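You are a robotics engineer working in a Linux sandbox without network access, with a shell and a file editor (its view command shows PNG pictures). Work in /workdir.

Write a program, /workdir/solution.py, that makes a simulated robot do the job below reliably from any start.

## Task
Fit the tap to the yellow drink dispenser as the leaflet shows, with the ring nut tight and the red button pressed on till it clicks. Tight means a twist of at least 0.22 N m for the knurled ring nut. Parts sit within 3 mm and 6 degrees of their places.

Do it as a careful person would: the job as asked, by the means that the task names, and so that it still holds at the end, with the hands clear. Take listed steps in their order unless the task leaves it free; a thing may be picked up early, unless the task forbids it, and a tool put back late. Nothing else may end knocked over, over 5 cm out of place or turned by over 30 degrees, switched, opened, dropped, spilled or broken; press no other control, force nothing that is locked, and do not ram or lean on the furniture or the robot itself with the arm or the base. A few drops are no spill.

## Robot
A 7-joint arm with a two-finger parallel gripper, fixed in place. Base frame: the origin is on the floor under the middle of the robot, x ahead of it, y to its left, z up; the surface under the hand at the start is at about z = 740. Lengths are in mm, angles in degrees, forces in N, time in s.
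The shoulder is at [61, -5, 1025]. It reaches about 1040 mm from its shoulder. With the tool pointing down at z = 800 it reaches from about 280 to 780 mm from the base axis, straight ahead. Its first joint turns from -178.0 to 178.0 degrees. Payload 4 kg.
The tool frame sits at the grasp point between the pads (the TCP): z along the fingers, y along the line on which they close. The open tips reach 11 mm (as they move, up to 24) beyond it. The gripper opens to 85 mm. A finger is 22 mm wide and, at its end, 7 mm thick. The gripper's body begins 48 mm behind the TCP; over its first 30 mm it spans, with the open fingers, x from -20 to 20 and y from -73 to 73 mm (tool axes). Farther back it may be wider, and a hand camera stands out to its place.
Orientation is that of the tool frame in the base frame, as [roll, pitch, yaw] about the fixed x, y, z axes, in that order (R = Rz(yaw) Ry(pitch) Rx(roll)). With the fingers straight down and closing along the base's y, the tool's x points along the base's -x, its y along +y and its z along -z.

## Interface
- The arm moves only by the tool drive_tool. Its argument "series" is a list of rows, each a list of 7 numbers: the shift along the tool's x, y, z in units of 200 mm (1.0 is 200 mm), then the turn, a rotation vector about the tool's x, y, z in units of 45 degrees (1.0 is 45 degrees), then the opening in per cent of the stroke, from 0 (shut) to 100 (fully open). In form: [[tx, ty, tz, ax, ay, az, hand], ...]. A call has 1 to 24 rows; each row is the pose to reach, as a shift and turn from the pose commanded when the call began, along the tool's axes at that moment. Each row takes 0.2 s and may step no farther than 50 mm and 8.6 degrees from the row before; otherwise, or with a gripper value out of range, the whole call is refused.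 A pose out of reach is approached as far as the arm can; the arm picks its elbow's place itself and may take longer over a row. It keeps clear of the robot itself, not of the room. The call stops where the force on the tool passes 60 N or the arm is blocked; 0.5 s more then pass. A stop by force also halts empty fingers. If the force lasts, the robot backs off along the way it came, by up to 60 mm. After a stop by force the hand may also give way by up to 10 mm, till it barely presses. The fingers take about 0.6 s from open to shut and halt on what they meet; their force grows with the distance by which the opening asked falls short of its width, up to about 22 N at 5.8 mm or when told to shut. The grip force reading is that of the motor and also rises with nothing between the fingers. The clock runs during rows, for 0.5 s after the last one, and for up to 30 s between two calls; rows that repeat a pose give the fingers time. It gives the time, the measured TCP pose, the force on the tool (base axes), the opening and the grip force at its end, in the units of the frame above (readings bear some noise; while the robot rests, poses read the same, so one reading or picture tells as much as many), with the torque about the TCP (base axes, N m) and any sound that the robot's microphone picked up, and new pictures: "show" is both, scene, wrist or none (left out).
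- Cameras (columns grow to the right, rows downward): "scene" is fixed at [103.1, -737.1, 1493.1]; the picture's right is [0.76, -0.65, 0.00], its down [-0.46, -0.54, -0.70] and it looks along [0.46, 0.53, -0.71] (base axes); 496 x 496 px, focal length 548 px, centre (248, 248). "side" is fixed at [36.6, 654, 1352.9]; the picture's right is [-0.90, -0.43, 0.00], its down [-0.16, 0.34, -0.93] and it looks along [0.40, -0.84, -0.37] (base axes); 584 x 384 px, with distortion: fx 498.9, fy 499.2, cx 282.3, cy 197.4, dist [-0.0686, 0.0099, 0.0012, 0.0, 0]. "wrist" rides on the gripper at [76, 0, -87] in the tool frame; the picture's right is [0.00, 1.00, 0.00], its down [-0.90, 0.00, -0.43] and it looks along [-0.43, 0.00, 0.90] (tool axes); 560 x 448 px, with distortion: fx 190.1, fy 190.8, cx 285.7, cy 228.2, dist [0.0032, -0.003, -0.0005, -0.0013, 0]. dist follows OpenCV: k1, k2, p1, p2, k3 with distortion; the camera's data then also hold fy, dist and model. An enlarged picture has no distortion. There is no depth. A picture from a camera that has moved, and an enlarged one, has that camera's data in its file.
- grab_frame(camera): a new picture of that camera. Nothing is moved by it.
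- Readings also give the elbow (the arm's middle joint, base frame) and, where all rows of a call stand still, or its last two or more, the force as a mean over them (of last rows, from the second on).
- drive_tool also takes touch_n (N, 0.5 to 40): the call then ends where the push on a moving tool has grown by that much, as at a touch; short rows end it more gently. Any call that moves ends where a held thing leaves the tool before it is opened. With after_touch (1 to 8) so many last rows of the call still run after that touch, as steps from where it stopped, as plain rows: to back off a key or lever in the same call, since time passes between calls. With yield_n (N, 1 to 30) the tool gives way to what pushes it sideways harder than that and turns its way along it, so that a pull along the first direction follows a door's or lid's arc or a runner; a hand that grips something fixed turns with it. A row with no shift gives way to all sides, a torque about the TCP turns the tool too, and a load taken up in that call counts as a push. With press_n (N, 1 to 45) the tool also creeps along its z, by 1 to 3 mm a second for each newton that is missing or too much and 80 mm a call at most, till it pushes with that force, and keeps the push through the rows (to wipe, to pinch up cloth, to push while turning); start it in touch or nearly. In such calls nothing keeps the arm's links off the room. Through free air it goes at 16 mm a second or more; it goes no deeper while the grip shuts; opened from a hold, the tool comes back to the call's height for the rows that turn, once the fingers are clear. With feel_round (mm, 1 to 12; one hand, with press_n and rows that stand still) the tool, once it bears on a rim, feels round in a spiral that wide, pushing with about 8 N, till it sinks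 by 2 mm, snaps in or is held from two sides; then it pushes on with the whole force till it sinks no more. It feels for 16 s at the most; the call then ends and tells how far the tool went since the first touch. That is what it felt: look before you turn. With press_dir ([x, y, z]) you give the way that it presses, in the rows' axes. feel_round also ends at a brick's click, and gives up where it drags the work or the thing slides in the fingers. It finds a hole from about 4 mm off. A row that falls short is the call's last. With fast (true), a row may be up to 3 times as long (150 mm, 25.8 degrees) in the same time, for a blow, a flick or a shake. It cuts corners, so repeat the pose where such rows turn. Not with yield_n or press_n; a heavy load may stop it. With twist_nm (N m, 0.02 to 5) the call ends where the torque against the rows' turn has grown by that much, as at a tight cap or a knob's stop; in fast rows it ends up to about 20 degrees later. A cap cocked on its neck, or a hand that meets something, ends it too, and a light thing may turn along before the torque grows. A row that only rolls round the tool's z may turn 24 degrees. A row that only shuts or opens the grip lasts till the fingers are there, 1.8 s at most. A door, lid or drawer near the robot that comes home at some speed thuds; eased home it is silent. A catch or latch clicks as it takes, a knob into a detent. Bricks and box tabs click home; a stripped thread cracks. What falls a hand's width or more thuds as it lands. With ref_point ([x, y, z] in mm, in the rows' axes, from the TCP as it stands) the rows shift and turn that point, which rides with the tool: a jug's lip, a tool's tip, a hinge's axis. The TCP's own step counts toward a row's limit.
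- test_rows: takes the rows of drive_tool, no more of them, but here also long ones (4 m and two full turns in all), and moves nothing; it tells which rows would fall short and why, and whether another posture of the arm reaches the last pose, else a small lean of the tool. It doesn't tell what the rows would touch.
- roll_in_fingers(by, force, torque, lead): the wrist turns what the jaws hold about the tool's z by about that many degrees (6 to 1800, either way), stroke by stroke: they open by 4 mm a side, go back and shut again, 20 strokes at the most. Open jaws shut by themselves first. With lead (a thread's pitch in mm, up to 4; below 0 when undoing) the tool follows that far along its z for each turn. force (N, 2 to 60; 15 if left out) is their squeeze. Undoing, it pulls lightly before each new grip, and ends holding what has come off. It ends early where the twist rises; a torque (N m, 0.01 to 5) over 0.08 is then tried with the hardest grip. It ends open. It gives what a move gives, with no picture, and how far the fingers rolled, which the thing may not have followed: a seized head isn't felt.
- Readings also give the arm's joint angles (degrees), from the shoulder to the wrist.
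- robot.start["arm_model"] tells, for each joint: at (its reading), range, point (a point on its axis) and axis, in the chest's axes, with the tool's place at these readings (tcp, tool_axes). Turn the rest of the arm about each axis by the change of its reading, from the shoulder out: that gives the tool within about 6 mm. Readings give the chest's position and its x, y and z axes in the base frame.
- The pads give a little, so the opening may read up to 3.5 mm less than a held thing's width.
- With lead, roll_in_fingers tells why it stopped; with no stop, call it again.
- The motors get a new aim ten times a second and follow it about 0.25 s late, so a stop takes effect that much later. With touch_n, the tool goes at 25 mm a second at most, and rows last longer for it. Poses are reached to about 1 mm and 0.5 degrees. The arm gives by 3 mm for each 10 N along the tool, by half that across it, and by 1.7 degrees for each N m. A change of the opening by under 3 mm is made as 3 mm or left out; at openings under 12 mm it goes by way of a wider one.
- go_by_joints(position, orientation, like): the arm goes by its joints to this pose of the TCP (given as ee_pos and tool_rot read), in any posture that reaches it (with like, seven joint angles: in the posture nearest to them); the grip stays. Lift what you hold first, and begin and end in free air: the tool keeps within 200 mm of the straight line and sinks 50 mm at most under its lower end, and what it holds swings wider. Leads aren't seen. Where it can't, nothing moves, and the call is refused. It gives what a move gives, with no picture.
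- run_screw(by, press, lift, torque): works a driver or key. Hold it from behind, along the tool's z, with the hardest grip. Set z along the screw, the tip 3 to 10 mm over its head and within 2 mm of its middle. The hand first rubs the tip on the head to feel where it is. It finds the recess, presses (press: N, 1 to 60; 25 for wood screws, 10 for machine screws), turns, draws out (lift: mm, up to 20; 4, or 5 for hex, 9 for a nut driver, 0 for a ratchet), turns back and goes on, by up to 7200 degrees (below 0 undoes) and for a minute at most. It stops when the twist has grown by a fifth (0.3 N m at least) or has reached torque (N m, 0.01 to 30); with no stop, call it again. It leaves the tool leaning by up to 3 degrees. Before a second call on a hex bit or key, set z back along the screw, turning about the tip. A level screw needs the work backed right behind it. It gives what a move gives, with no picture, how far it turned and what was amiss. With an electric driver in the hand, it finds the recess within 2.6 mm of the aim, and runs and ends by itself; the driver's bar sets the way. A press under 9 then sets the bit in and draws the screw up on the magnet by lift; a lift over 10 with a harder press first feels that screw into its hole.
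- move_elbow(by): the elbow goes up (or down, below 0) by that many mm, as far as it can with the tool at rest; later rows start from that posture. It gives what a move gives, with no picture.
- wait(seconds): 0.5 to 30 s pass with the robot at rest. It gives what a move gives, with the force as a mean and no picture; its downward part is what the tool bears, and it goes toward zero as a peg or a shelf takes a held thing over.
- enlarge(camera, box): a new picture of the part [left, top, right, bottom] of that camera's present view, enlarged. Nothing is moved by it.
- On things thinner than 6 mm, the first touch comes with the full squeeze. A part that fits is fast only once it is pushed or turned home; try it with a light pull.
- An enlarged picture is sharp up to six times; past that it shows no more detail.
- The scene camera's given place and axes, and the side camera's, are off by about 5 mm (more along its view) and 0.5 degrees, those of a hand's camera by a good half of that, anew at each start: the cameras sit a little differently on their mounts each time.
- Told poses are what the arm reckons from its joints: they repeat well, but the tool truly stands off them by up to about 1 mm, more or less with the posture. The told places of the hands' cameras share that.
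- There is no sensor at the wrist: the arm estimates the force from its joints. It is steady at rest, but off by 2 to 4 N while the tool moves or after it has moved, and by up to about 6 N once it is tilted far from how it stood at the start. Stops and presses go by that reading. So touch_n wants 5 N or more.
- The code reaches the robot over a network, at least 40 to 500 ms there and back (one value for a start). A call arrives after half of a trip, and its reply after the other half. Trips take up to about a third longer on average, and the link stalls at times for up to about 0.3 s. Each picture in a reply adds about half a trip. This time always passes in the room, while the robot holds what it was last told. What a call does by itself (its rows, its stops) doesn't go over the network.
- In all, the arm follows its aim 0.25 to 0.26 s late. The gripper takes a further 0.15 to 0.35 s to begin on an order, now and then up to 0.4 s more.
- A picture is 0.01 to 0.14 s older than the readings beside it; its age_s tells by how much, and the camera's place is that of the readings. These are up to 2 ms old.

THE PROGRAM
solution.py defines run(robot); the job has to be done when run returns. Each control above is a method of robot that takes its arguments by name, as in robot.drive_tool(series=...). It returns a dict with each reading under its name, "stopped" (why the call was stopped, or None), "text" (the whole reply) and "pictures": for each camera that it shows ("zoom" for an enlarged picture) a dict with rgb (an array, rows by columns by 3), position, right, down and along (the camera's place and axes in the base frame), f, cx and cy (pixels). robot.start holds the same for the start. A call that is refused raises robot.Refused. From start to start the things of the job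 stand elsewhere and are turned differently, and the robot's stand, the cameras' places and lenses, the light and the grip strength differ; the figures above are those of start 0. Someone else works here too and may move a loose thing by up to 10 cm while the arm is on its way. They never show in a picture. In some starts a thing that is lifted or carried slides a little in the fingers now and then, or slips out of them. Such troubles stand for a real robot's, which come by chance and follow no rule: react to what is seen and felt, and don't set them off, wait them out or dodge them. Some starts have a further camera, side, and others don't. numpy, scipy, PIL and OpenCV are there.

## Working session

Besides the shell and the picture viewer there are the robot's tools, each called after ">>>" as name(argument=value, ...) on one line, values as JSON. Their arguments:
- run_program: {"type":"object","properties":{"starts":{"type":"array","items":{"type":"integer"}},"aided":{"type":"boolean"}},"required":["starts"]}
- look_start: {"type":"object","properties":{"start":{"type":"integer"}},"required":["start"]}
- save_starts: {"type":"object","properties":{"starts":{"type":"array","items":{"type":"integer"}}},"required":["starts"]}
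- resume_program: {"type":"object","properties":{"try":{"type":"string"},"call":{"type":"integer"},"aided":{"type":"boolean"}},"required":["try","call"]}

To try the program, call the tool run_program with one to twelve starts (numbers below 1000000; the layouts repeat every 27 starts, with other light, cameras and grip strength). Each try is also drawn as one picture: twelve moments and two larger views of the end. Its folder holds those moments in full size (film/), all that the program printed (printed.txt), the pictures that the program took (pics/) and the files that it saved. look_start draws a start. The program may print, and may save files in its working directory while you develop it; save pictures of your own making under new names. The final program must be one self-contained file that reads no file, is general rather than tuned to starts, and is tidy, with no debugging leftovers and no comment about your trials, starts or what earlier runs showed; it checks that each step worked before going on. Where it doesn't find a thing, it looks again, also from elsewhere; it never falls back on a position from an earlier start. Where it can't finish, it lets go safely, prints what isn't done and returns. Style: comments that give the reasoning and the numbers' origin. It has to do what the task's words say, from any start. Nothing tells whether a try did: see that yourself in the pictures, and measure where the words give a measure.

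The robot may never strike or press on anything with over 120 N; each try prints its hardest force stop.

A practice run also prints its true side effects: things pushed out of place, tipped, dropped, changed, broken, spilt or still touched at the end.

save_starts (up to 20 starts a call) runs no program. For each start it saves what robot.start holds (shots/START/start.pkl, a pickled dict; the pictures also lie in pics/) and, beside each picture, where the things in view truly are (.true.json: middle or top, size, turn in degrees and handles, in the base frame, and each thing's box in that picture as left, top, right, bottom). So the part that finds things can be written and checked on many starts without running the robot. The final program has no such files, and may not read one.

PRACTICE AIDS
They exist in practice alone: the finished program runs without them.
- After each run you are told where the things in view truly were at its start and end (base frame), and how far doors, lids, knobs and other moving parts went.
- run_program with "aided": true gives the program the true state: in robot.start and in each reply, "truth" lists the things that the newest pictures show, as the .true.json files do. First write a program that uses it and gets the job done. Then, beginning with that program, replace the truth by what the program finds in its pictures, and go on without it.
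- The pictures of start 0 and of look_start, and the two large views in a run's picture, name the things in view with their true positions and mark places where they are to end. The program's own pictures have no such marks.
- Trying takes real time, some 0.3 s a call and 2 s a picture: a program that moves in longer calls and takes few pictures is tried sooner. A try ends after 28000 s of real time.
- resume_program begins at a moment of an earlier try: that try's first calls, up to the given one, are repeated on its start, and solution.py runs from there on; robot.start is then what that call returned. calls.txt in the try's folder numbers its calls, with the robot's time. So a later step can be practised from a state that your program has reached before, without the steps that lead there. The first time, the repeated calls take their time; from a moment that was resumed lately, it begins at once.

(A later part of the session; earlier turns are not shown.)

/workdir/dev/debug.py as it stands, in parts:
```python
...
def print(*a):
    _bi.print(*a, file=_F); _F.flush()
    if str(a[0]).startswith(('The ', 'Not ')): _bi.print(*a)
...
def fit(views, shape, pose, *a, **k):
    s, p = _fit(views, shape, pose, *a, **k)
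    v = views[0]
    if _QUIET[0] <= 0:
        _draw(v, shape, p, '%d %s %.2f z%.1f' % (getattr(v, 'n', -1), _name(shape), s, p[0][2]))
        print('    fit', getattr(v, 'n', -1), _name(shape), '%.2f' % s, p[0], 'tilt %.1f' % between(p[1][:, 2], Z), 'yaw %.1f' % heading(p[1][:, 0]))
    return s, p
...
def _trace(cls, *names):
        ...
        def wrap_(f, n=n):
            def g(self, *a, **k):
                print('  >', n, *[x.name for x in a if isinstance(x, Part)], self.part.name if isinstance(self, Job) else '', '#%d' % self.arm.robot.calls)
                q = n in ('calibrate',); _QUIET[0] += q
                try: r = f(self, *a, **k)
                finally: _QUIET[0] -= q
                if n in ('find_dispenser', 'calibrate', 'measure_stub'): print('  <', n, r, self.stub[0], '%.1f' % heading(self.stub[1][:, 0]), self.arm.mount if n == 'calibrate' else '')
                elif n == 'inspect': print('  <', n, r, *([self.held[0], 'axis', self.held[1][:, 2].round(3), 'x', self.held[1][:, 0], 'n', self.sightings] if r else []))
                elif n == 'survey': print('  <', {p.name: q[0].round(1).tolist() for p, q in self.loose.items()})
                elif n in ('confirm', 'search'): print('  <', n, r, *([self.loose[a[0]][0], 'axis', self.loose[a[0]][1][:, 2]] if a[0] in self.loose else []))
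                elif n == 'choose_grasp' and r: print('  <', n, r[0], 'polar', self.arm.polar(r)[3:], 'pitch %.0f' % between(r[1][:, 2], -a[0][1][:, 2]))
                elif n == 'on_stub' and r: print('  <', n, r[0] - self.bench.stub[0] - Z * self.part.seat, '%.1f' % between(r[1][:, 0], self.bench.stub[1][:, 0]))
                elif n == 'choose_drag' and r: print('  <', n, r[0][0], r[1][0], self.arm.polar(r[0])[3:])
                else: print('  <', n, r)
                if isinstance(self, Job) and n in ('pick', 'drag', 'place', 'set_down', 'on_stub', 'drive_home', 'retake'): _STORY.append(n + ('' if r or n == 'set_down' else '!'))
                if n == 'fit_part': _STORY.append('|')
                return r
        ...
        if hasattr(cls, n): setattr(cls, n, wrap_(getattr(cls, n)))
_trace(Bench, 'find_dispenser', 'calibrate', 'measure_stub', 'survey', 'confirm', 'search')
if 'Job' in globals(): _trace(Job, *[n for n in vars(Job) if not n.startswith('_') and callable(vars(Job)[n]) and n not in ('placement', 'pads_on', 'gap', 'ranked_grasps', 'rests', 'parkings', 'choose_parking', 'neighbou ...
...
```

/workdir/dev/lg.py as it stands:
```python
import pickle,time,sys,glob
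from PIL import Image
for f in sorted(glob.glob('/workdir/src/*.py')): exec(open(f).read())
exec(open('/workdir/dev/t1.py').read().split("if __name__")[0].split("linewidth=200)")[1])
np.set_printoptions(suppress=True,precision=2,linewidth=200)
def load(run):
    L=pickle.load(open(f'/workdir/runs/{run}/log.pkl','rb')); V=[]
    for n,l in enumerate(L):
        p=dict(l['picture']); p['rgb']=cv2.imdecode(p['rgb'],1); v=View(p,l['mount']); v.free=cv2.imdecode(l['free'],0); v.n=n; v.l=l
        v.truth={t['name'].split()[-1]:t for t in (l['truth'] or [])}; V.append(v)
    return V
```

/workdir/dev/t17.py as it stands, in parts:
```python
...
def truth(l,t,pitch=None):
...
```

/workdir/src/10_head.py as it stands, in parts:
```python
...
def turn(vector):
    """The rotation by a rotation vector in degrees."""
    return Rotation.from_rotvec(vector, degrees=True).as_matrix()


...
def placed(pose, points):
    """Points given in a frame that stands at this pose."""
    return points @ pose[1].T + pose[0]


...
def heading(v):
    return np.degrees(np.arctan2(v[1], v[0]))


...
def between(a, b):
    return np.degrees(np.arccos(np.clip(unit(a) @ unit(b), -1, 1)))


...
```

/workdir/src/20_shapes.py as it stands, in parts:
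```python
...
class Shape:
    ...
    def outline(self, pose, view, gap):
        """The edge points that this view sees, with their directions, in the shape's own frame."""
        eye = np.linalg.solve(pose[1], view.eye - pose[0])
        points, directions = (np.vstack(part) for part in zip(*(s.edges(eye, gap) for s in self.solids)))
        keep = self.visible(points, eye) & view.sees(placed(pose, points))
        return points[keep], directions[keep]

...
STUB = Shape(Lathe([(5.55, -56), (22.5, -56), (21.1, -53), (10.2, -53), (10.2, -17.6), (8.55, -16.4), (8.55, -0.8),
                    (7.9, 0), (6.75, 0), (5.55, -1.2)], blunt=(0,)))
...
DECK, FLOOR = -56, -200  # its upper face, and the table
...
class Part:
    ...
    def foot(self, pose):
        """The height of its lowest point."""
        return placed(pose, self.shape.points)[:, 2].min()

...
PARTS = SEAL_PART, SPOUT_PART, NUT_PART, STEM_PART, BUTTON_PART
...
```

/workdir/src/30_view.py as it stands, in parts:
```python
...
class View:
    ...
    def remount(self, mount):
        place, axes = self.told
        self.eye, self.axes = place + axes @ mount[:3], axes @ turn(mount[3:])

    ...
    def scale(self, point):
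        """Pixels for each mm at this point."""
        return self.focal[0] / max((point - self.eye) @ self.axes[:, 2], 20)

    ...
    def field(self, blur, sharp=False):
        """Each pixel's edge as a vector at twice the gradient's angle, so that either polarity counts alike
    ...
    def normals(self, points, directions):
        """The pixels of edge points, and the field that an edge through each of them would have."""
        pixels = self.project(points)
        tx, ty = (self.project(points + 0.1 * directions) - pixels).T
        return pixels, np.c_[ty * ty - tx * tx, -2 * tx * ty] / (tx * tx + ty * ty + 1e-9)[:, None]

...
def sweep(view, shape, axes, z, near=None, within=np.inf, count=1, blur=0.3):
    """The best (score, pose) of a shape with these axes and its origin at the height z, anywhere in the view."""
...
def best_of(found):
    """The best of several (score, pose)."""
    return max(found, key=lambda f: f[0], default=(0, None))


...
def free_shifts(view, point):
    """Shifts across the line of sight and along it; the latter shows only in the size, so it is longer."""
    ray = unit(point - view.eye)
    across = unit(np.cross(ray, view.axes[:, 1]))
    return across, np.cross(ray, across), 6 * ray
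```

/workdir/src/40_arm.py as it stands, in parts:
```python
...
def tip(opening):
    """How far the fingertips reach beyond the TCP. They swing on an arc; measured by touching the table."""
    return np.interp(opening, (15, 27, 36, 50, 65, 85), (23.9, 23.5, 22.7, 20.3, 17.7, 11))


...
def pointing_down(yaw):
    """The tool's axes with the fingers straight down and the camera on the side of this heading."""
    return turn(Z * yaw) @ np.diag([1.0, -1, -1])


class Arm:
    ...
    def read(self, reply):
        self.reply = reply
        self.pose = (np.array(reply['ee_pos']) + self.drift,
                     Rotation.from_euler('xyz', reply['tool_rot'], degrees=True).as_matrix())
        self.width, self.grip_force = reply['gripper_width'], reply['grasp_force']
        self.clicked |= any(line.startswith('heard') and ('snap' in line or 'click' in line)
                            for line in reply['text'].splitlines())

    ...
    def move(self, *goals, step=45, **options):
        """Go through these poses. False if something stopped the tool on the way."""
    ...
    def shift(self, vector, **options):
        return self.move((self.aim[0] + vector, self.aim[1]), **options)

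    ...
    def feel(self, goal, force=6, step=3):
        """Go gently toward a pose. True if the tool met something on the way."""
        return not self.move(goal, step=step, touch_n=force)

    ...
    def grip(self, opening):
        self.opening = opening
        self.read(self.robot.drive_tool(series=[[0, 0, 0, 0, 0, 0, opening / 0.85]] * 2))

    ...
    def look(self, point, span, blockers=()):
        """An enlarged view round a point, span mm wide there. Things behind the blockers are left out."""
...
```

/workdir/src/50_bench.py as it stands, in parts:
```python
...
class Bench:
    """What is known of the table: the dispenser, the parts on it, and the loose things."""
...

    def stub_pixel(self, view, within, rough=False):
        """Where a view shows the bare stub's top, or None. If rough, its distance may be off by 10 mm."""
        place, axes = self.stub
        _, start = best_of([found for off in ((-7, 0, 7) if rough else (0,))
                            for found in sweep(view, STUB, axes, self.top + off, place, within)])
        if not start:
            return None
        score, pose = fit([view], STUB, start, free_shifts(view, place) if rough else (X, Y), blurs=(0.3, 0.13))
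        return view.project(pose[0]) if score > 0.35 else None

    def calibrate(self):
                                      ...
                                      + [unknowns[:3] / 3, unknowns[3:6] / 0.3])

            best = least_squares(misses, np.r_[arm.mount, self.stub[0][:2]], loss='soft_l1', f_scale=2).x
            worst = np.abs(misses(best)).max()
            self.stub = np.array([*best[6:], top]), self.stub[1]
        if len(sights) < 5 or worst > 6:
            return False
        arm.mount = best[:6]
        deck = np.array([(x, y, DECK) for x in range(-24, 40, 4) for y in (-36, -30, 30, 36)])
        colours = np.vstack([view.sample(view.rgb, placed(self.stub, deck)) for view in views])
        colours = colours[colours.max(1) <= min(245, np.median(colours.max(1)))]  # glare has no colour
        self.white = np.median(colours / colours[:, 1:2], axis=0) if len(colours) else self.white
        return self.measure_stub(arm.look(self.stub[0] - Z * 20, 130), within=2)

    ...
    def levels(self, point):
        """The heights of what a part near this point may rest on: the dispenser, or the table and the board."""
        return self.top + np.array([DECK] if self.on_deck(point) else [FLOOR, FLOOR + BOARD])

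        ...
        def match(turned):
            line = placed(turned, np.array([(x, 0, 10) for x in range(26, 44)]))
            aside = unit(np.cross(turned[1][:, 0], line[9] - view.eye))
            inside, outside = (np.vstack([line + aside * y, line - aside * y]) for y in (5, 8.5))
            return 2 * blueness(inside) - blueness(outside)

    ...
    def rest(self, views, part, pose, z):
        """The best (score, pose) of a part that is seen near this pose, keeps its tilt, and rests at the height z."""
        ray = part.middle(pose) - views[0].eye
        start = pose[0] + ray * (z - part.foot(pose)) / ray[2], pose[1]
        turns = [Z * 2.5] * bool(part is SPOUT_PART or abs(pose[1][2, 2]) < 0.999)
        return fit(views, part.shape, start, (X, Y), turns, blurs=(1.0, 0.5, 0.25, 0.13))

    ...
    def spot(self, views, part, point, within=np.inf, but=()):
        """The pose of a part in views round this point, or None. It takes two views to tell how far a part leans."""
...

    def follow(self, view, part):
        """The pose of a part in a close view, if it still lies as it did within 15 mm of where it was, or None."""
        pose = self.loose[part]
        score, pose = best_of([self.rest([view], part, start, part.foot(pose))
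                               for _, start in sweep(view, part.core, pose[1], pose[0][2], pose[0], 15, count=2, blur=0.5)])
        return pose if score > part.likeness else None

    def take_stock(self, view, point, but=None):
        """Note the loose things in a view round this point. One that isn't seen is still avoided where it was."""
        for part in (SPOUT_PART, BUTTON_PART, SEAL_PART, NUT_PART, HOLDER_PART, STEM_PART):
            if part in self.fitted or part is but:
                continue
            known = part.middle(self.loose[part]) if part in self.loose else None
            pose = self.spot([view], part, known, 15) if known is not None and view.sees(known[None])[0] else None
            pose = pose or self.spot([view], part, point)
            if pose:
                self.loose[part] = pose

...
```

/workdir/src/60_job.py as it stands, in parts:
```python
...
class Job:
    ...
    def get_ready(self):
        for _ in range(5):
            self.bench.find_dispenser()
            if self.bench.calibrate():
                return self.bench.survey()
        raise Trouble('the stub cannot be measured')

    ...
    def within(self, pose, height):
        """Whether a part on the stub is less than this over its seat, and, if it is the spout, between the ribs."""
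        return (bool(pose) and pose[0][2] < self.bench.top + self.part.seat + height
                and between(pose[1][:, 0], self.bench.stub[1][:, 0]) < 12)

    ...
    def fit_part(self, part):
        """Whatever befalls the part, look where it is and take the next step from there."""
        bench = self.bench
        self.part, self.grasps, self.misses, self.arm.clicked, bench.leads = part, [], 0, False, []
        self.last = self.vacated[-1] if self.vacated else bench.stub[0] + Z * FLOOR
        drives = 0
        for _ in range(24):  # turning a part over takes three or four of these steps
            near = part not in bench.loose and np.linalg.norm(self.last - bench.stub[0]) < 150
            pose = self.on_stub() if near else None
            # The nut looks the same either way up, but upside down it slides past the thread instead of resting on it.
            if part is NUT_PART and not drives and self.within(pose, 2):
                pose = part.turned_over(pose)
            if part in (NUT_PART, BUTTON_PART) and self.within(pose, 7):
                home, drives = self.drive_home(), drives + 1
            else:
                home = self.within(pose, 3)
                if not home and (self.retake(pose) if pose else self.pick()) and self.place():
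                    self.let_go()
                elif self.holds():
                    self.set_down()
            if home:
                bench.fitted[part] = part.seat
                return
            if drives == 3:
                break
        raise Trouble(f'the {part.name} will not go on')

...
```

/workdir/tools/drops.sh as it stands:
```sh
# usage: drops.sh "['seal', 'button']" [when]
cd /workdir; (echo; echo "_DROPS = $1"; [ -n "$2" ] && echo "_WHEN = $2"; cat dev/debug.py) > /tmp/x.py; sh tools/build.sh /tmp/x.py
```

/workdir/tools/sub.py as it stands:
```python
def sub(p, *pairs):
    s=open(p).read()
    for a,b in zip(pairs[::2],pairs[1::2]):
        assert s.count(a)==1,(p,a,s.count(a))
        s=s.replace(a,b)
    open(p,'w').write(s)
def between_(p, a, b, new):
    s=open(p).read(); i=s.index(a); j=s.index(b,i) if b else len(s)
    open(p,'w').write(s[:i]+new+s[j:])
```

```bash
cd /workdir; cat > /tmp/e.py <<'E'
exec(open('tools/sub.py').read())
p='src/50_bench.py'
between_(p, "    def stub_pixel(self", "        deck = np.array([(x, y, DECK) for x in range(-24, 40, 4)", '''    def sight(self, view):
        """Where a view shows the bare stub's top, along the camera's own axes, or None."""
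        place, axes = self.stub
        # So long as the camera's error isn't known, the stub may seem 10 mm too high or too low.
        starts = [start for off in (-7, 0, 7) for _, start in sweep(view, STUB, axes, self.top + off, place, 14)]
        score, pose = best_of([fit([view], STUB, start, free_shifts(view, place), blurs=(0.3, 0.13)) for start in starts])
        return (pose[0] - view.eye) @ view.axes if score > 0.45 else None

    def touch_stub(self):
        """Pictures can't tell a low camera from a high stub, so the shut fingers feel its height. False if it's gone."""
        arm = self.arm
        arm.opening = 60
        arm.move((self.stub[0] + Z * 45, pointing_down(heading(self.stub[0] - arm.shoulder))))
        view = arm.look(self.stub[0] - Z * 15, 110)
        sight = self.sight(view)
        if sight is None:
            return False
        place = np.array([*placed((view.eye, view.axes), sight)[:2], self.top])
        arm.grip(0)
        touched = arm.feel((place + Z * 10, arm.aim[1]))
        if touched:
            self.top = place[2] = arm.pose[0][2] - tip(0)
            self.stub = place, self.stub[1]
        arm.move((place + Z * 42, arm.aim[1]))
        arm.grip(60)
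        return touched

    def calibrate(self):
        """Find how the hand camera truly sits: from every side it must show the stub in one and the same place.

        False if it doesn't, as when the dispenser is moved meanwhile."""
        arm, place, views = self.arm, self.stub[0], []
        # Twist of the hand, and the stub's place from the TCP: where parts are held, where the stub is
        # measured later, and far off, which tells a turn of the camera from a shift.
        for twist, ahead, below in ((0, 0, 42), (120, 0, 42), (60, 62, 48), (0, 40, 170), (-60, 62, 48), (-120, 0, 42)):
            axes = pointing_down(heading(place - arm.shoulder) + twist)
            arm.move((place - axes @ (ahead, 0, below), axes))
            views.append(arm.look(place - Z * 15, 90))

        def misses(unknowns):
            """In units of their scatter: 0.3 mm across the view, and 0.3 % along it, where sights are 0.5 % long."""
            rows = []
            for view, sight in sights:
                view.remount(unknowns[:6])
                due = (np.array([*unknowns[6:], self.top]) - view.eye) @ view.axes
                ratio = due[2] / sight[2]
                rows.append([*(due - sight * ratio)[:2] / 0.3, (ratio - 0.995) / 0.003])
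            return np.array(rows)

        best = np.r_[arm.mount, place[:2]]
        for _ in range(2):
            sights = [(view, sight) for view in views if (sight := self.sight(view)) is not None]
            if len(sights) < 5:
                return False
            # The mount is told to about 4 mm and 0.3 degrees.
            best = least_squares(lambda unknowns: np.r_[misses(unknowns).ravel(), unknowns[:3] / 4, unknowns[3:6] / 0.3],
                                 best, loss='soft_l1', f_scale=2).x
            if np.sum(np.abs(misses(best)).max(1) < 5) < 5:
                return False
        arm.mount, self.stub = best[:6], (np.array([*best[6:], self.top]), self.stub[1])
''')
sub('src/60_job.py', "if self.bench.calibrate():", "if self.bench.touch_stub() and self.bench.calibrate():")
E
cat tools/sub.py; python /tmp/e.py; sed -n '/def sight/,/# The loose things/p' src/50_bench.py | tail -22
```

```text
def sub(p, *pairs):
    s=open(p).read()
    for a,b in zip(pairs[::2],pairs[1::2]):
        assert s.count(a)==1,(p,a,s.count(a))
        s=s.replace(a,b)
    open(p,'w').write(s)
def between_(p, a, b, new):
    s=open(p).read(); i=s.index(a); j=s.index(b,i) if b else len(s)
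    open(p,'w').write(s[:i]+new+s[j:])
                ratio = due[2] / sight[2]
                rows.append([*(due - sight * ratio)[:2] / 0.3, (ratio - 0.995) / 0.003])
            return np.array(rows)

        best = np.r_[arm.mount, place[:2]]
        for _ in range(2):
            sights = [(view, sight) for view in views if (sight := self.sight(view)) is not None]
            if len(sights) < 5:
                return False
            # The mount is told to about 4 mm and 0.3 degrees.
            best = least_squares(lambda unknowns: np.r_[misses(unknowns).ravel(), unknowns[:3] / 4, unknowns[3:6] / 0.3],
                                 best, loss='soft_l1', f_scale=2).x
            if np.sum(np.abs(misses(best)).max(1) < 5) < 5:
                return False
        arm.mount, self.stub = best[:6], (np.array([*best[6:], self.top]), self.stub[1])
        deck = np.array([(x, y, DECK) for x in range(-24, 40, 4) for y in (-36, -30, 30, 36)])
        colours = np.vstack([view.sample(view.rgb, placed(self.stub, deck)) for view in views])
        colours = colours[colours.max(1) <= min(245, np.median(colours.max(1)))]  # glare has no colour
        self.white = np.median(colours / colours[:, 1:2], axis=0) if len(colours) else self.white
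        return self.measure_stub(arm.look(self.stub[0] - Z * 20, 130), within=2)

    # The loose things
```

```bash
cd /workdir; cat > dev/t25.py <<'E'
# follow: score at the true level and at the other one
exec(open('dev/lg.py').read())
import re,os
from multiprocessing import Pool
PN={p.name:p for p in PARTS}
def one(run):
    V=load(run); out=[]
    tr=open(f'runs/{run}/trace.txt').read().split('\n'); seen=set()
    for i,l in enumerate(tr):
        if l.startswith('  < hover True'):
            for l2 in tr[i+1:i+9]:
                g=re.match(r'    fit (\d+) (\w+) ([\d.]+) \[(.*?)\] tilt ([\d.]+) yaw ([-\d.]+)',l2)
                if l2.startswith('  >'): break
                if g:
                    v=V[int(g[1])]; part=PN[v.l['part']]; t=v.truth.get(part.name.split()[-1])
                    if not t or float(g[5])>1 or t['tilt']>1 or t['foot_top_z'][0]>760: break
                    class A: pass
                    b=Bench(A); b.stub,b.top,b.white=v.l['bench']
                    pose=np.array(g[4].split(),float),turn(Z*float(g[6]))
                    S=[best_of([b.rest([v],part,st,z) for _,st in sweep(v,part.core,pose[1],pose[0][2],pose[0],15,count=2,blur=0.5)])[0] for z in b.levels(pose[0])]
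                    k=int(t['foot_top_z'][0]>744); out.append((run,v.n,part.name,k,S[k],S[1-k])); break
    return out
if __name__=='__main__':
    runs=[os.path.basename(d) for d in sorted(glob.glob('runs/03[0-2]*')+glob.glob('runs/029*'))]
    with Pool(2) as P: R=sum(P.map(one,runs,1),[])
    for p in PARTS:
        r=[x for x in R if x[2]==p.name]; a=np.array([x[4:] for x in r]); print(p.name,len(r),'true',a[:,0].min().round(2),np.median(a[:,0]).round(2),'other',np.median(a[:,1]).round(2),a[:,1].max().round(2),'least diffs',np.sort(a[:,0]-a[:,1])[:4])
E
timeout 570 python dev/t25.py
```

```text
seal 23 true 0.68 0.88 other 0.49 0.6 least diffs [0.1  0.11 0.18 0.19]
spout 19 true 0.69 0.81 other 0.46 0.56 least diffs [0.13 0.29 0.3  0.32]
ring nut 16 true 0.58 0.8 other 0.45 0.55 least diffs [0.16 0.22 0.26 0.26]
valve stem 15 true 0.52 0.71 other 0.44 0.7 least diffs [0.1  0.1  0.11 0.21]
button 16 true 0.75 0.87 other 0.63 0.75 least diffs [0.15 0.15 0.16 0.17]
```

```bash
cd /workdir; cat > /tmp/e.py <<'E'
exec(open('tools/sub.py').read())
p='src/50_bench.py'
between_(p, "    def follow(self", "    def take_stock", '''    def follow(self, view, part):
        """The pose of a part in a close view, if it still lies as it did within 15 mm of where it was, or None.

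        From so near its size also tells the board from the table, more surely than two far views do."""
        place, axes = pose = self.loose[part]
        starts = sweep(view, part.core, axes, place[2], place, 15, count=2, blur=0.5)
        heights = {round(z, 1) for z in (part.foot(pose), *self.levels(place))}
        score, pose = best_of([self.rest([view], part, start, z) for _, start in starts for z in heights])
        return pose if score > part.likeness else None

''')
sub('src/60_job.py', "                home = self.within(pose, 3)\n", "                home = self.within(pose, 5)  # heights are measured to 2 mm; a part that is caught is 9 or more too high\n")
sub('dev/debug.py', "_trace(Bench, 'find_dispenser', 'calibrate',", "_trace(Bench, 'find_dispenser', 'touch_stub', 'calibrate',", "q = n in ('calibrate',)", "q = n in ('calibrate', 'touch_stub')")
E
python /tmp/e.py; grep -v -E "^      #|    fit|  > (search|confirm|choose_grasp|hover|inspect|measure_stub)|< (search|hover True|measure_stub True)" runs/032_start60/trace.txt | cut -c1-170 | awk 'NR>=125'
```

```text
  > on_stub ring nut #223
  < on_stub [0.01 0.32 1.52] 0.0
  > retake ring nut #228
  < choose_grasp [ 521.91 -184.3   938.85] polar [88.52 54.98 -1.42] pitch 125
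  > take ring nut #231
  < inspect True [-1.7   0.34 14.21] axis [-0.82 -0.    0.57] x [-0.56 -0.26 -0.79] n 4
  < take True
  < retake True
  > place ring nut #237
  < place False
  > set_down ring nut #238
  < set_down None
  > pick ring nut #252
    spot [74, 75, 76] ring nut 0.74@90[ 368 -397  761] 0.62@90[ 367 -398  764] 0.30@40[ 366 -399  763]
  < confirm True [ 373.19 -392.86  761.15] axis [-0.79 -0.61  0.  ]
  < choose_grasp [ 357.54 -405.03  767.38] polar [91.61 54.7   1.54] pitch 35
    spot [77] button 0.89@0[ 514 -412  759]
    spot [77] holder 0.84@0[ 517 -452  755]
  < choose_grasp [ 362.16 -400.49  773.88] polar [-86.86  34.89  -6.07] pitch 55
    spot [79] button 0.81@0[ 529 -410  751]
  < choose_grasp [ 364.34 -399.08  773.88] polar [-85.55  35.02  -5.28] pitch 55
  > take ring nut #270
  < inspect True [-7.69  0.6  19.79] axis [ 0.81 -0.   -0.58] x [0.58 0.13 0.8 ] n 4
  < take True
  < pick True
  > place ring nut #277
  < place False
  > set_down ring nut #278
  < set_down None
  > pick ring nut #293
    spot [82, 83, 84] ring nut 0.77@23[ 355 -403  748] 0.76@23[ 355 -403  748] 0.69@20[ 355 -403  751]
  < confirm True [ 358.04 -402.65  741.69] axis [-0.4   0.    0.92]
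  < choose_grasp [ 349.58 -402.58  768.28] polar [-126.21   10.81   -7.91] pitch 10
    spot [85] button 0.87@0[ 522 -414  751]
    spot [85] holder 0.29@0[ 503 -389  755]
    spot [85] valve stem 0.79@0[ 417 -544  759]
  < choose_grasp [ 353.23 -402.47  768.28] polar [-124.3    11.07   -7.55] pitch 10
  > take ring nut #305
  < inspect True [-1.17  0.41 27.8 ] axis [ 0.16  0.   -0.99] x [0.99 0.   0.16] n 4
  < take True
  < pick True
  > place ring nut #311
  < inspect True [-1.02  0.3  27.41] axis [ 0.15  0.   -0.99] x [0.99 0.   0.15] n 5
  < inspect True [-0.73  0.37 27.32] axis [ 0.15  0.   -0.99] x [0.99 0.   0.15] n 6
  < place True
  > on_stub ring nut #327
  < on_stub [ 0.09 -0.03 -2.69] 0.0
  > retake ring nut #332
  < choose_grasp [ 522.62 -180.79  937.51] polar [-91.89  34.98  -1.15] pitch 145
  > take ring nut #334
  < inspect True [ 0.    0.47 13.5 ] axis [ 0.58 -0.    0.81] x [ 0.79  0.26 -0.56] n 1
  < take True
  < retake True
  > place ring nut #340
  < place False
  > set_down ring nut #341
  < set_down None
  > pick ring nut #356
    spot [94, 95, 96] ring nut 0.72@90[ 368 -403  760] 0.63@90[ 369 -402  756] 0.30@40[ 366 -404  763]
  < confirm True [ 362.23 -407.11  759.81] axis [ 0.8   0.6  -0.01]
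  < choose_grasp [ 375.1  -397.44  768.49] polar [ 88.52 -35.43   0.91] pitch 55
    spot [97] valve stem 0.68@0[ 418 -543  759]
  < pick False
  > pick ring nut #368
    spot [99] ring nut 0.80@90[ 367 -404  764] 0.40@40[ 367 -405  763] 0.35@20[ 371 -398  751]
    spot [100, 101, 102] ring nut 0.73@90[ 368 -403  760] 0.60@90[ 369 -402  756] 0.30@37[ 366 -405  764]
  < confirm True [ 373.27 -398.93  760.44] axis [-0.8  -0.6   0.01]
  < choose_grasp [ 357.43 -410.85  766.68] polar [91.09 54.7   1.04] pitch 35
    spot [103] button 0.89@0[ 516 -413  759]
    spot [103] holder 0.85@0[ 520 -453  755]
  < choose_grasp [ 359.49 -408.31  770.37] polar [94.46 54.87 -4.51] pitch 35
  > take ring nut #382
  < inspect True [ 3.9   0.44 22.28] axis [-0.57  0.   -0.82] x [-0.81 -0.13  0.57] n 4
  < take True
  < pick True
  > place ring nut #388
  < place False
  > set_down ring nut #389
  < set_down None
  > pick ring nut #403
    spot [106, 107, 108] ring nut 0.73@0[ 371 -393  746] 0.67@21[ 371 -392  749] 0.67@20[ 371 -392  751]
  < confirm True [ 370.74 -393.13  739.1 ] axis [0. 0. 1.]
  < choose_grasp [ 370.74 -393.13  765.3 ] polar [89.2  0.  -0. ] pitch 0
    spot [109] holder 0.35@0[ 376 -394  755]
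  < pick False
  > pick ring nut #415
    spot [111] ring nut 0.89@0[ 371 -393  746] 0.84@20[ 371 -393  751] 0.76@40[ 370 -392  755]
    spot [112, 113, 114] ring nut 0.69@20[ 371 -393  751] 0.69@0[ 369 -395  754] 0.68@20[ 371 -393  750]
  < confirm True [ 371.78 -390.78  744.45] axis [-0.17 -0.3   0.94]
  < choose_grasp [ 368.35 -396.73  771.5 ] polar [-67.74   9.25   3.79] pitch 10
    spot [115] button 0.89@0[ 522 -411  751]
  < pick False
  > pick ring nut #429
    spot [117] ring nut 0.89@0[ 371 -393  746] 0.84@20[ 371 -393  751] 0.76@40[ 370 -392  755]
    spot [118, 119, 120] ring nut 0.70@0[ 371 -393  746] 0.68@20[ 371 -393  751] 0.68@20[ 371 -393  750]
  < confirm True [ 370.6 -393.2  739.1] axis [0. 0. 1.]
  < choose_grasp [ 370.6 -393.2  765.3] polar [-90.78   0.    -0.  ] pitch 0
  < choose_grasp None
  < choose_grasp [ 372.63 -391.42  765.3 ] polar [-91.09   0.    -0.  ] pitch 0
  > take ring nut #442
  < inspect True [ 2.19  0.47 25.57] axis [-0.01 -0.   -1.  ] x [-0.8  -0.61  0.01] n 1
  < take True
  < pick True
  > place ring nut #449
  < inspect True [ 2.32  0.33 25.67] axis [-0.01 -0.   -1.  ] x [-0.8  -0.61  0.01] n 2
  < inspect True [ 2.32  0.39 25.67] axis [-0.01 -0.   -1.  ] x [-0.8  -0.61  0.01] n 3
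  < place True
  > on_stub ring nut #465
  < on_stub [-0.23 -0.79 -2.53] 0.0
  > retake ring nut #475
  < choose_grasp [ 525.04 -169.32  937.93] polar [101.28 -29.42  -5.87] pitch 150
  > take ring nut #477
  < inspect True [-1.41  0.27 14.56] axis [ 0.51 -0.    0.86] x [-0.74 -0.5   0.44] n 1
  < take True
  < retake True
  > place ring nut #485
  < place False
  > set_down ring nut #486
  < set_down None
  > pick ring nut #500
    spot [132, 133, 134] ring nut 0.72@90[ 369 -393  760] 0.62@90[ 367 -394  764] 0.29@40[ 367 -395  763]
  < confirm True [ 363.18 -397.74  760.4 ] axis [ 0.77  0.63 -0.01]
  < choose_grasp [ 375.63 -387.53  769.08] polar [ 90.23 -35.43  -0.14] pitch 55
    spot [135] valve stem 0.68@0[ 418 -542  759]
  < pick False
  > pick ring nut #512
    spot [137] ring nut 0.80@90[ 367 -394  764] 0.40@40[ 368 -395  763] 0.32@20[ 372 -390  751]
    spot [138, 139, 140] ring nut 0.74@90[ 368 -393  761] 0.65@90[ 367 -394  764] 0.29@40[ 367 -395  763]
  < confirm True [ 373.92 -388.85  760.7 ] axis [-0.77 -0.63  0.01]
  < choose_grasp [ 358.57 -401.4   766.94] polar [92.66 54.65  2.54] pitch 35
    spot [141] button 0.88@0[ 515 -413  759]
    spot [141] holder 0.85@0[ 519 -452  755]
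  < choose_grasp [ 362.49 -396.67  773.43] polar [-85.58  35.01  -5.29] pitch 55
    spot [143] button 0.80@0[ 532 -410  751]
    spot [143] valve stem 0.08@0[ 654 -239  759]
  < pick False
  > pick ring nut #532
    spot [145] ring nut 0.81@90[ 368 -395  764] 0.39@40[ 368 -395  763] 0.32@20[ 373 -390  751]
    spot [146, 147, 148] ring nut 0.73@90[ 369 -393  760] 0.61@90[ 367 -394  764] 0.30@40[ 367 -395  763]
  < confirm True [ 373.96 -388.65  760.32] axis [-0.77 -0.63  0.01]
  < choose_grasp [ 358.63 -401.23  766.58] polar [92.74 54.58  2.61] pitch 35
    spot [149] button 0.90@0[ 515 -413  759]
    spot [149] holder 0.86@0[ 519 -452  755]
  < choose_grasp [ 360.4  -398.73  770.26] polar [96.19 54.91 -2.86] pitch 35
  > take ring nut #545
  < inspect True [ 3.83  0.32 21.18] axis [-0.58  0.   -0.82] x [-0.81 -0.13  0.57] n 4
  < take True
  < pick True
  > place ring nut #551
  < place False
  > set_down ring nut #552
  < set_down None
  > pick ring nut #566
    spot [152, 153, 154] ring nut 0.72@0[ 375 -389  746] 0.68@21[ 375 -389  749] 0.66@20[ 375 -389  751]
  < confirm True [ 374.71 -389.45  739.1 ] axis [0. 0. 1.]
  < choose_grasp [ 374.71 -389.45  765.3 ] polar [111.08   0.    -0.  ] pitch 0
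    spot [155] holder 0.25@0[ 377 -353  755]
  < choose_grasp None
  < choose_grasp [ 372.48 -394.33  765.3 ] polar [111.63   0.    -0.  ] pitch 0
  > take ring nut #578
  < inspect True [ 3.1   0.28 25.73] axis [-0.02  0.   -1.  ] x [ 0.5   0.86 -0.01] n 1
  < take True
  < pick True
  > place ring nut #586
  < inspect True [ 3.25  0.3  25.58] axis [-0.02  0.   -1.  ] x [ 0.5   0.86 -0.01] n 2
  < inspect True [ 3.11  0.27 25.53] axis [-0.02  0.   -1.  ] x [ 0.5   0.86 -0.01] n 3
  < place True
  > on_stub ring nut #600
  < on_stub None
  > pick ring nut #610
    spot [165] ring nut 0.73@90[ 679 -106  900] 0.65@40[ 456 -253  899] 0.26@20[454 -87 895]
    spot [166, 167, 168] ring nut 0.21@91[659 -81 903] 0.20@90[661 -83 900]
  < confirm False
    spot [165] ring nut 0.67@90[471 -82 900] 0.65@40[ 456 -253  899] 0.26@20[454 -87 895]
    spot [169, 170, 171] ring nut 0.22@90[496 -75 900] 0.20@90[495 -75 898]
  < confirm False
    spot [165] ring nut 0.69@90[612 -86 900] 0.65@40[ 456 -253  899]
    spot [172, 173, 174] ring nut 0.22@91[ 604 -114  897] 0.21@90[ 605 -113  900]
  < confirm False
    spot [175] ring nut 0.68@90[ 410 -271  900] 0.60@40[ 476 -187  899] 0.21@20[ 446 -180  895]
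    spot [176, 177, 178] ring nut 0.18@90[ 417 -259  900] 0.18@58[ 393 -281  908] 0.15@91[ 417 -261  906]
  < confirm False
    spot [175] ring nut 0.68@90[633 -69 900] 0.60@40[ 476 -187  899] 0.21@20[ 446 -180  895]
    spot [179, 180, 181] ring nut 0.26@51[602 -88 890] 0.15@40[611 -85 899] 0.11@90[618 -87 900]
  < confirm False
    spot [175] ring nut 0.66@90[606 -48 900] 0.60@40[ 476 -187  899] 0.21@20[ 446 -180  895]
    spot [182, 183, 184] ring nut 0.31@61[597 -83 880] 0.25@113[621 -56 920] 0.13@40[599 -73 899]
  < confirm False
    spot [185] ring nut 0.40@90[ 445 -186  764] 0.38@0[ 721 -143  754] 0.36@20[ 718 -195  751]
    spot [186] ring nut 0.24@90[ 442 -139  764]
    spot [187] ring nut 0.64@90[ 721 -145  756] 0.38@0[ 765 -309  754] 0.35@40[ 810 -171  755]
    spot [188, 189, 190] ring nut 0.52@85[ 726 -144  759] 0.42@90[ 726 -145  756] 0.25@60[ 731 -140  758]
  < confirm True [ 732.59 -144.78  758.22] axis [-1.    0.04  0.08]
  < choose_grasp [ 726.5  -144.52  769.46] polar [ 9.74 -0.8   4.66] pitch 90
    spot [191] valve stem 0.30@0[771 -72 759]
  < pick False
  > pick ring nut #670
    spot [193] ring nut 0.75@90[ 747 -279  764] 0.39@40[ 806 -221  755] 0.34@20[ 801 -222  751]
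    spot [194, 195, 196] ring nut 0.26@90[ 728 -263  764] 0.25@89[ 728 -267  775] 0.11@40[ 771 -276  763]
  < confirm False
    spot [193] ring nut 0.71@90[ 739 -137  764] 0.39@40[ 806 -221  755] 0.34@20[ 801 -222  751]
    spot [197, 198, 199] ring nut 0.54@93[ 739 -139  763] 0.49@90[ 739 -139  764] 0.11@44[ 734 -136  756]
  < confirm True [ 731.96 -138.48  763.17] axis [ 1.   -0.08 -0.05]
  < choose_grasp [ 739.5  -139.08  773.47] polar [ 7.04 -0.38  3.09] pitch 90
    spot [200] valve stem 0.37@0[777 -82 759]
  < pick False
  > pick ring nut #690
    spot [202] ring nut 0.76@90[ 748 -135  764] 0.37@40[ 815 -224  755] 0.34@0[ 811 -118  746]
    spot [203, 204, 205] ring nut 0.54@90[ 744 -133  764] 0.51@90[ 744 -133  759] 0.15@49[ 741 -145  758]
  < confirm True [ 750.66 -134.01  764.4 ] axis [-1.   0.1 -0. ]
  < choose_grasp [ 743.7  -133.34  775.1 ] polar [ 5.57  0.   -0.  ] pitch 90
    spot [206] valve stem 0.31@0[783 -99 767]
  < pick False
  > pick ring nut #703
    spot [208] ring nut 0.64@90[ 779 -104  756] 0.32@40[ 814 -227  755] 0.32@0[ 810 -122  746]
    spot [209, 210, 211] ring nut 0.34@90[758 -94 756] 0.34@91[758 -94 760] 0.09@26[ 807 -108  760]
  < confirm False
    spot [208] ring nut 0.64@90[835 -99 764] 0.32@40[ 814 -227  755] 0.32@0[ 810 -122  746]
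    spot [212, 213, 214] ring nut 0.16@90[ 846 -103  756] 0.15@93[ 845 -103  758] 0.10@0[ 816 -109  746]
  < confirm False
    spot [208] ring nut 0.63@90[ 791 -103  764] 0.32@40[ 814 -227  755] 0.32@0[ 810 -122  746]
    spot [215, 216, 217] ring nut 0.14@80[803 -92 759] 0.11@90[803 -91 756] 0.10@0[ 815 -106  754]
  < confirm False
    spot [218] ring nut 0.76@90[813 -13 764] 0.27@40[718 -29 755] 0.23@20[801 -28 751]
    spot [219, 220, 221] ring nut 0.32@97[795 -11 744] 0.21@90[790  -9 756] 0.12@20[796 -11 751]
  < confirm False
    spot [218] ring nut 0.79@90[798 -12 756] 0.27@40[718 -29 755] 0.23@20[801 -28 751]
    spot [222, 223, 224] ring nut 0.29@97[774   0 756] 0.19@90[773   0 756] 0.13@20[796 -12 751]
  < confirm False
    spot [218] ring nut 0.57@90[790 -26 764] 0.27@40[718 -29 755] 0.23@20[801 -28 751]
    spot [225, 226, 227] ring nut 0.28@85[794 -11 755] 0.24@90[794 -10 756] 0.11@40[804 -34 763]
  < confirm False
    spot [228] ring nut 0.44@90[740 -95 764] 0.39@0[ 778 -303  754] 0.37@40[ 819 -170  755]
    spot [229] ring nut 0.68@40[ 432 -165  899] 0.62@90[503 -24 900] 0.32@20[640 -45 895]
    spot [230, 231, 232] ring nut 0.25@93[ 441 -164  887] 0.21@90[ 439 -167  900]
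  < confirm False
    spot [229] ring nut 0.67@40[ 432 -186  899] 0.62@90[503 -24 900] 0.32@20[640 -45 895]
    spot [233, 234, 235] ring nut 0.21@90[ 436 -174  900] 0.21@88[ 437 -172  892]
  < confirm False
    spot [229] ring nut 0.68@40[453 -88 899] 0.62@90[503 -24 900] 0.32@20[640 -45 895]
    spot [236, 237, 238] ring nut 0.23@90[ 463 -108  900] 0.21@90[ 462 -108  900]
  < confirm False
    spot [239] ring nut 0.59@40[ 476 -187  899] 0.54@90[ 370 -188  900] 0.28@20[ 687 -164  895]
    spot [240, 241, 242] ring nut 0.19@90[ 457 -215  900] 0.17@90[ 456 -213  895]
  < confirm False
    spot [239] ring nut 0.58@40[ 446 -189  899] 0.54@90[ 370 -188  900] 0.28@20[ 687 -164  895]
    spot [243, 244, 245] ring nut 0.25@90[ 441 -176  900] 0.22@90[ 441 -176  898]
  < confirm False
    spot [239] ring nut 0.59@40[ 505 -296  899] 0.54@90[ 370 -188  900] 0.28@20[ 687 -164  895]
    spot [246, 247, 248] ring nut 0.16@90[ 514 -294  900] 0.13@90[ 514 -295  900] 0.05@40[ 520 -315  899]
  < confirm False
    spot [249] ring nut 0.26@90[ 442 -137  764]
    spot [250] ring nut 0.68@90[725 -10 764] 0.37@40[752   7 755] 0.26@20[751   9 759]
    spot [251, 252, 253] ring nut 0.31@90[739 -34 764] 0.30@88[739 -34 764] 0.20@35[749 -24 766]
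  < confirm False
    spot [250] ring nut 0.63@90[740 -14 764] 0.37@40[752   7 755] 0.26@20[751   9 759]
    spot [254, 255, 256] ring nut 0.43@84[727 -29 745] 0.33@90[729 -31 756] 0.20@35[749 -24 765]
  < confirm False
    spot [250] ring nut 0.51@90[751 -35 764] 0.37@40[752   7 755] 0.26@20[751   9 759]
    spot [257] ring nut 0.60@90[ 449 -129  764] 0.24@40[ 459 -101  763]
    spot [258, 259] ring nut 0.20@107[ 469 -115  743] 0.14@90[ 463 -115  756]
  < confirm False
    spot [257] ring nut 0.52@90[ 434 -132  756] 0.24@40[ 459 -101  763]
    spot [261, 262] ring nut 0.45@108[ 459 -150  746] 0.21@90[ 448 -147  764]
  < confirm False
    spot [257] ring nut 0.52@90[ 434 -126  764] 0.24@40[ 459 -101  763]
    spot [264, 265] ring nut 0.65@109[ 463 -156  727] 0.19@90[ 448 -150  756]
  < confirm True [ 457.66 -151.53  724.6 ] axis [ 0.74 -0.59  0.33]
  < choose_grasp None
  > drag ring nut #826
  > choose_drag ring nut #828
  < choose_drag None
  > choose_drag ring nut #828
  < choose_drag None
Not finished: the hand cannot get at the ring nut. Still to be fitted: ring nut, valve stem, button.
  > withdraw ring nut #828
  < withdraw None
```

```bash
cd /workdir; cat > dev/t26.py <<'E'
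# confirm scores, true and false
exec(open('dev/lg.py').read())
import re,os
R=[]
for d in sorted(glob.glob('runs/0[2-3]*')):
    run=os.path.basename(d)
    if run<'025' or not os.path.exists(d+'/log.pkl'): continue
    L=pickle.load(open(d+'/log.pkl','rb'))
    for l in open(d+'/trace.txt'):
        g=re.match(r'    spot \[(\d+(?:, \d+)+)\] (seal|spout|ring nut|valve stem|button) ([\d.]+)@(\d+)\[(.*?)\]',l)
        if not g: continue
        ns=[int(n) for n in g[1].split(',')]; c=np.array(g[5].split(),float)
        T=[t for n in ns for t in (L[n]['truth'] or []) if t['name'].split()[-1]==g[2].split()[-1]]
        if not any(L[n]['truth'] for n in ns): continue
        ok=bool(T) and np.linalg.norm(np.array(T[0]['centre'])-c)<22
        R.append((g[2],ok,float(g[3]),int(g[4]),run,ns,T[0]['tilt'] if T else None,c))
pickle.dump(R,open('/tmp/conf.pkl','wb'))
for p in PARTS:
    print(p.name)
    print('  true upright',sorted(r[2] for r in R if r[0]==p.name and r[1] and r[3]<10)[:8])
    print('  true tilted',sorted((r[2],r[3]) for r in R if r[0]==p.name and r[1] and r[3]>=10))
    print('  false',sorted(((r[2],r[3],r[4][:3]+r[4][9:]) for r in R if r[0]==p.name and not r[1]),reverse=True)[:10])
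E
python dev/t26.py
```

```text
seal
  true upright [0.77, 0.79, 0.79, 0.81, 0.81, 0.84, 0.86, 0.86]
  true tilted [(0.64, 90), (0.84, 27)]
  false [(0.63, 76, '02538'), (0.42, 89, '02538'), (0.41, 89, '02538'), (0.41, 89, '02538'), (0.41, 89, '02538'), (0.41, 89, '02538'), (0.41, 89, '02538'), (0.41, 89, '02538'), (0.41, 89, '02538'), (0.41, 89, '02536')]
spout
  true upright [0.69, 0.74, 0.74, 0.75, 0.79, 0.8, 0.81, 0.82]
  true tilted [(0.71, 89), (0.73, 90)]
  false []
ring nut
  true upright [0.68, 0.68, 0.68, 0.7, 0.72, 0.72, 0.73, 0.73]
  true tilted [(0.55, 90), (0.56, 90), (0.57, 90), (0.61, 90), (0.62, 90), (0.64, 90), (0.65, 90), (0.67, 90), (0.69, 20), (0.7, 90), (0.7, 90), (0.72, 90), (0.72, 90), (0.72, 90), (0.72, 90), (0.72, 90), (0.72, 90), (0.73, 90), (0.73, 90), (0.73, 90), (0.73, 90), (0.73, 90), (0.74, 90), (0.74, 90), (0.74, 90), (0.74, 90), (0.74, 90), (0.74, 90), (0.74, 90), (0.74, 90), (0.75, 90), (0.76, 90), (0.77, 23), (0.77, 38), (0.77, 39), (0.77, 90)]
  false [(0.65, 109, '03260'), (0.54, 93, '03260'), (0.54, 90, '03260'), (0.52, 85, '03260'), (0.45, 108, '03260'), (0.44, 93, '02930'), (0.43, 84, '03260'), (0.4, 119, '02728'), (0.4, 108, '02930'), (0.39, 83, '02536')]
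valve stem
  true upright [0.55, 0.55, 0.6, 0.61, 0.61, 0.64, 0.65, 0.65]
  true tilted [(0.56, 84), (0.61, 84)]
  false [(0.23, 0, '02540'), (0.2, 175, '02540'), (0.19, 85, '02540'), (0.19, 85, '02540')]
button
  true upright [0.62, 0.69, 0.76, 0.77, 0.82, 0.82, 0.84, 0.84]
  true tilted [(0.6, 90), (0.65, 90), (0.67, 91), (0.7, 90), (0.7, 90), (0.7, 90), (0.74, 90), (0.76, 180), (0.85, 180), (0.87, 180)]
  false []
```

```bash
cd /workdir; cat > dev/t27.py <<'E'
exec(open('dev/lg.py').read())
from multiprocessing import Pool
R=[r for r in pickle.load(open('/tmp/conf.pkl','rb')) if (r[1] and (r[3]>=10 or r[2]<0.63)) or (not r[1] and r[2]>0.42)]
PN={p.name:p for p in PARTS}
def halves(v,shape,pose):
    o=shape.outline(pose,v,1.0)
    if len(o[0])<10: return 0,0,0
    px,w=v.normals(placed(pose,o[0]),o[1]@pose[1].T); f=v.field(max(0.7,0.13*v.scale(pose[0])))
    a=sum(map_coordinates(f[...,k],px.T[::-1],order=1)*w[:,k] for k in (0,1)); main=w@w.mean(0)>0
    return a[main].mean(),a[~main].mean(),main.mean()
def one(run):
    V=load(run); out=[]
    for r in [r for r in R if r[4]==run][:14 if run!='032_start60' else 99]:
        part=PN[r[0]]; views=[V[n] for n in r[5]]
        class A: pass
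        b=Bench(A); b.stub,b.top,b.white=views[0].l['bench']; b.upset.add(part); b.spot(views,part,views[0].l['point'],25)
        s,p=best_of(b.scores)
        if p: out.append((r[0],r[1],round(s,2),round(between(p[1][:,2],Z)),run,np.mean([halves(v,part.shape,p) for v in views],0).round(2)))
    return out
if __name__=='__main__':
    with Pool(2) as P: O=sum(P.map(one,sorted({r[4] for r in R}),1),[])
    for o in sorted(O,key=lambda o:o[:3]): print(*o)
E
timeout 570 python dev/t27.py
```

```text
button True 0.6 90 032_start66 [0.6  0.62 0.69]
button True 0.62 0 026_start36 [0.67 0.53 0.66]
button True 0.65 90 032_start63 [0.63 0.73 0.69]
button True 0.66 90 032_start56 [0.64 0.81 0.72]
button True 0.68 90 026_start36 [0.66 0.8  0.64]
button True 0.69 90 026_start36 [0.68 0.76 0.7 ]
button True 0.7 90 032_start56 [0.68 0.78 0.69]
button True 0.73 90 026_start36 [0.74 0.76 0.61]
button True 0.77 180 032_start66 [0.82 0.74 0.55]
button True 0.84 180 032_start63 [0.85 0.86 0.55]
button True 0.86 180 032_start56 [0.87 0.88 0.55]
ring nut False 0.2 93 032_start60 [ 0.35 -0.2   0.83]
ring nut False 0.41 71 032_start60 [ 0.55 -0.4   0.84]
ring nut False 0.42 93 029_start30 [ 0.38 -0.08  0.89]
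ring nut False 0.43 84 032_start60 [ 0.54 -0.08  0.88]
ring nut False 0.49 90 032_start60 [ 0.58 -0.04  0.88]
ring nut False 0.52 85 032_start60 [0.61 0.05 0.88]
ring nut False 0.54 90 032_start60 [ 0.64 -0.    0.88]
ring nut True 0.55 90 027_start28 [0.61 0.41 0.76]
ring nut True 0.56 90 027_start28 [0.66 0.41 0.76]
ring nut True 0.56 90 027_start28 [0.62 0.41 0.76]
ring nut True 0.6 90 027_start28 [0.67 0.43 0.76]
ring nut True 0.61 90 027_start28 [0.74 0.34 0.77]
ring nut True 0.64 90 027_start28 [0.73 0.46 0.76]
ring nut True 0.65 90 025_start40 [0.74 0.41 0.77]
ring nut True 0.65 90 025_start40 [0.76 0.39 0.77]
ring nut True 0.69 90 027_start28 [0.78 0.5  0.76]
ring nut True 0.69 20 032_start60 [0.69 0.73 0.52]
ring nut True 0.7 90 029_start31 [0.82 0.53 0.77]
ring nut True 0.71 90 029_start31 [0.81 0.47 0.77]
ring nut True 0.71 90 032_start60 [0.85 0.49 0.75]
ring nut True 0.72 90 029_start31 [0.84 0.53 0.76]
ring nut True 0.72 90 029_start31 [0.84 0.52 0.76]
ring nut True 0.72 90 029_start31 [0.85 0.51 0.76]
ring nut True 0.72 90 032_start60 [0.86 0.51 0.75]
ring nut True 0.72 90 032_start60 [0.86 0.48 0.75]
ring nut True 0.72 90 032_start60 [0.86 0.51 0.75]
ring nut True 0.73 90 029_start30 [0.83 0.44 0.78]
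ring nut True 0.73 90 029_start30 [0.83 0.44 0.78]
ring nut True 0.73 90 029_start30 [0.83 0.46 0.78]
ring nut True 0.73 90 029_start31 [0.85 0.53 0.76]
ring nut True 0.73 90 029_start31 [0.83 0.58 0.76]
ring nut True 0.73 90 032_start60 [0.87 0.52 0.75]
ring nut True 0.74 90 025_start40 [0.84 0.48 0.78]
ring nut True 0.74 90 029_start31 [0.83 0.5  0.76]
ring nut True 0.74 90 029_start31 [0.83 0.54 0.76]
ring nut True 0.74 90 029_start31 [0.84 0.47 0.76]
ring nut True 0.74 90 029_start31 [0.83 0.5  0.76]
ring nut True 0.74 90 032_start60 [0.87 0.53 0.75]
ring nut True 0.75 90 029_start31 [0.85 0.54 0.76]
ring nut True 0.76 90 029_start30 [0.86 0.5  0.78]
ring nut True 0.76 38 032_start67 [0.78 0.85 0.51]
ring nut True 0.77 23 032_start60 [0.81 0.82 0.55]
ring nut True 0.77 39 032_start67 [0.79 0.85 0.51]
seal False 0.61 77 025_start38 [ 0.72 -0.29  0.92]
seal True 0.63 90 030_start54 [0.69 0.57 0.81]
seal True 0.84 27 026_start36 [0.91 0.84 0.63]
spout True 0.7 89 030_start54 [0.77 0.71 0.67]
spout True 0.72 90 031_start59 [0.79 0.58 0.73]
valve stem True 0.54 0 032_start63 [0.48 0.62 0.57]
valve stem True 0.54 0 032_start66 [0.49 0.61 0.54]
valve stem True 0.55 0 029_start31 [0.54 0.57 0.58]
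valve stem True 0.56 84 029_start30 [0.63 0.57 0.53]
valve stem True 0.59 0 032_start68 [0.51 0.69 0.56]
valve stem True 0.6 0 032_start84 [0.63 0.56 0.55]
valve stem True 0.61 84 025_start40 [0.72 0.58 0.56]
```

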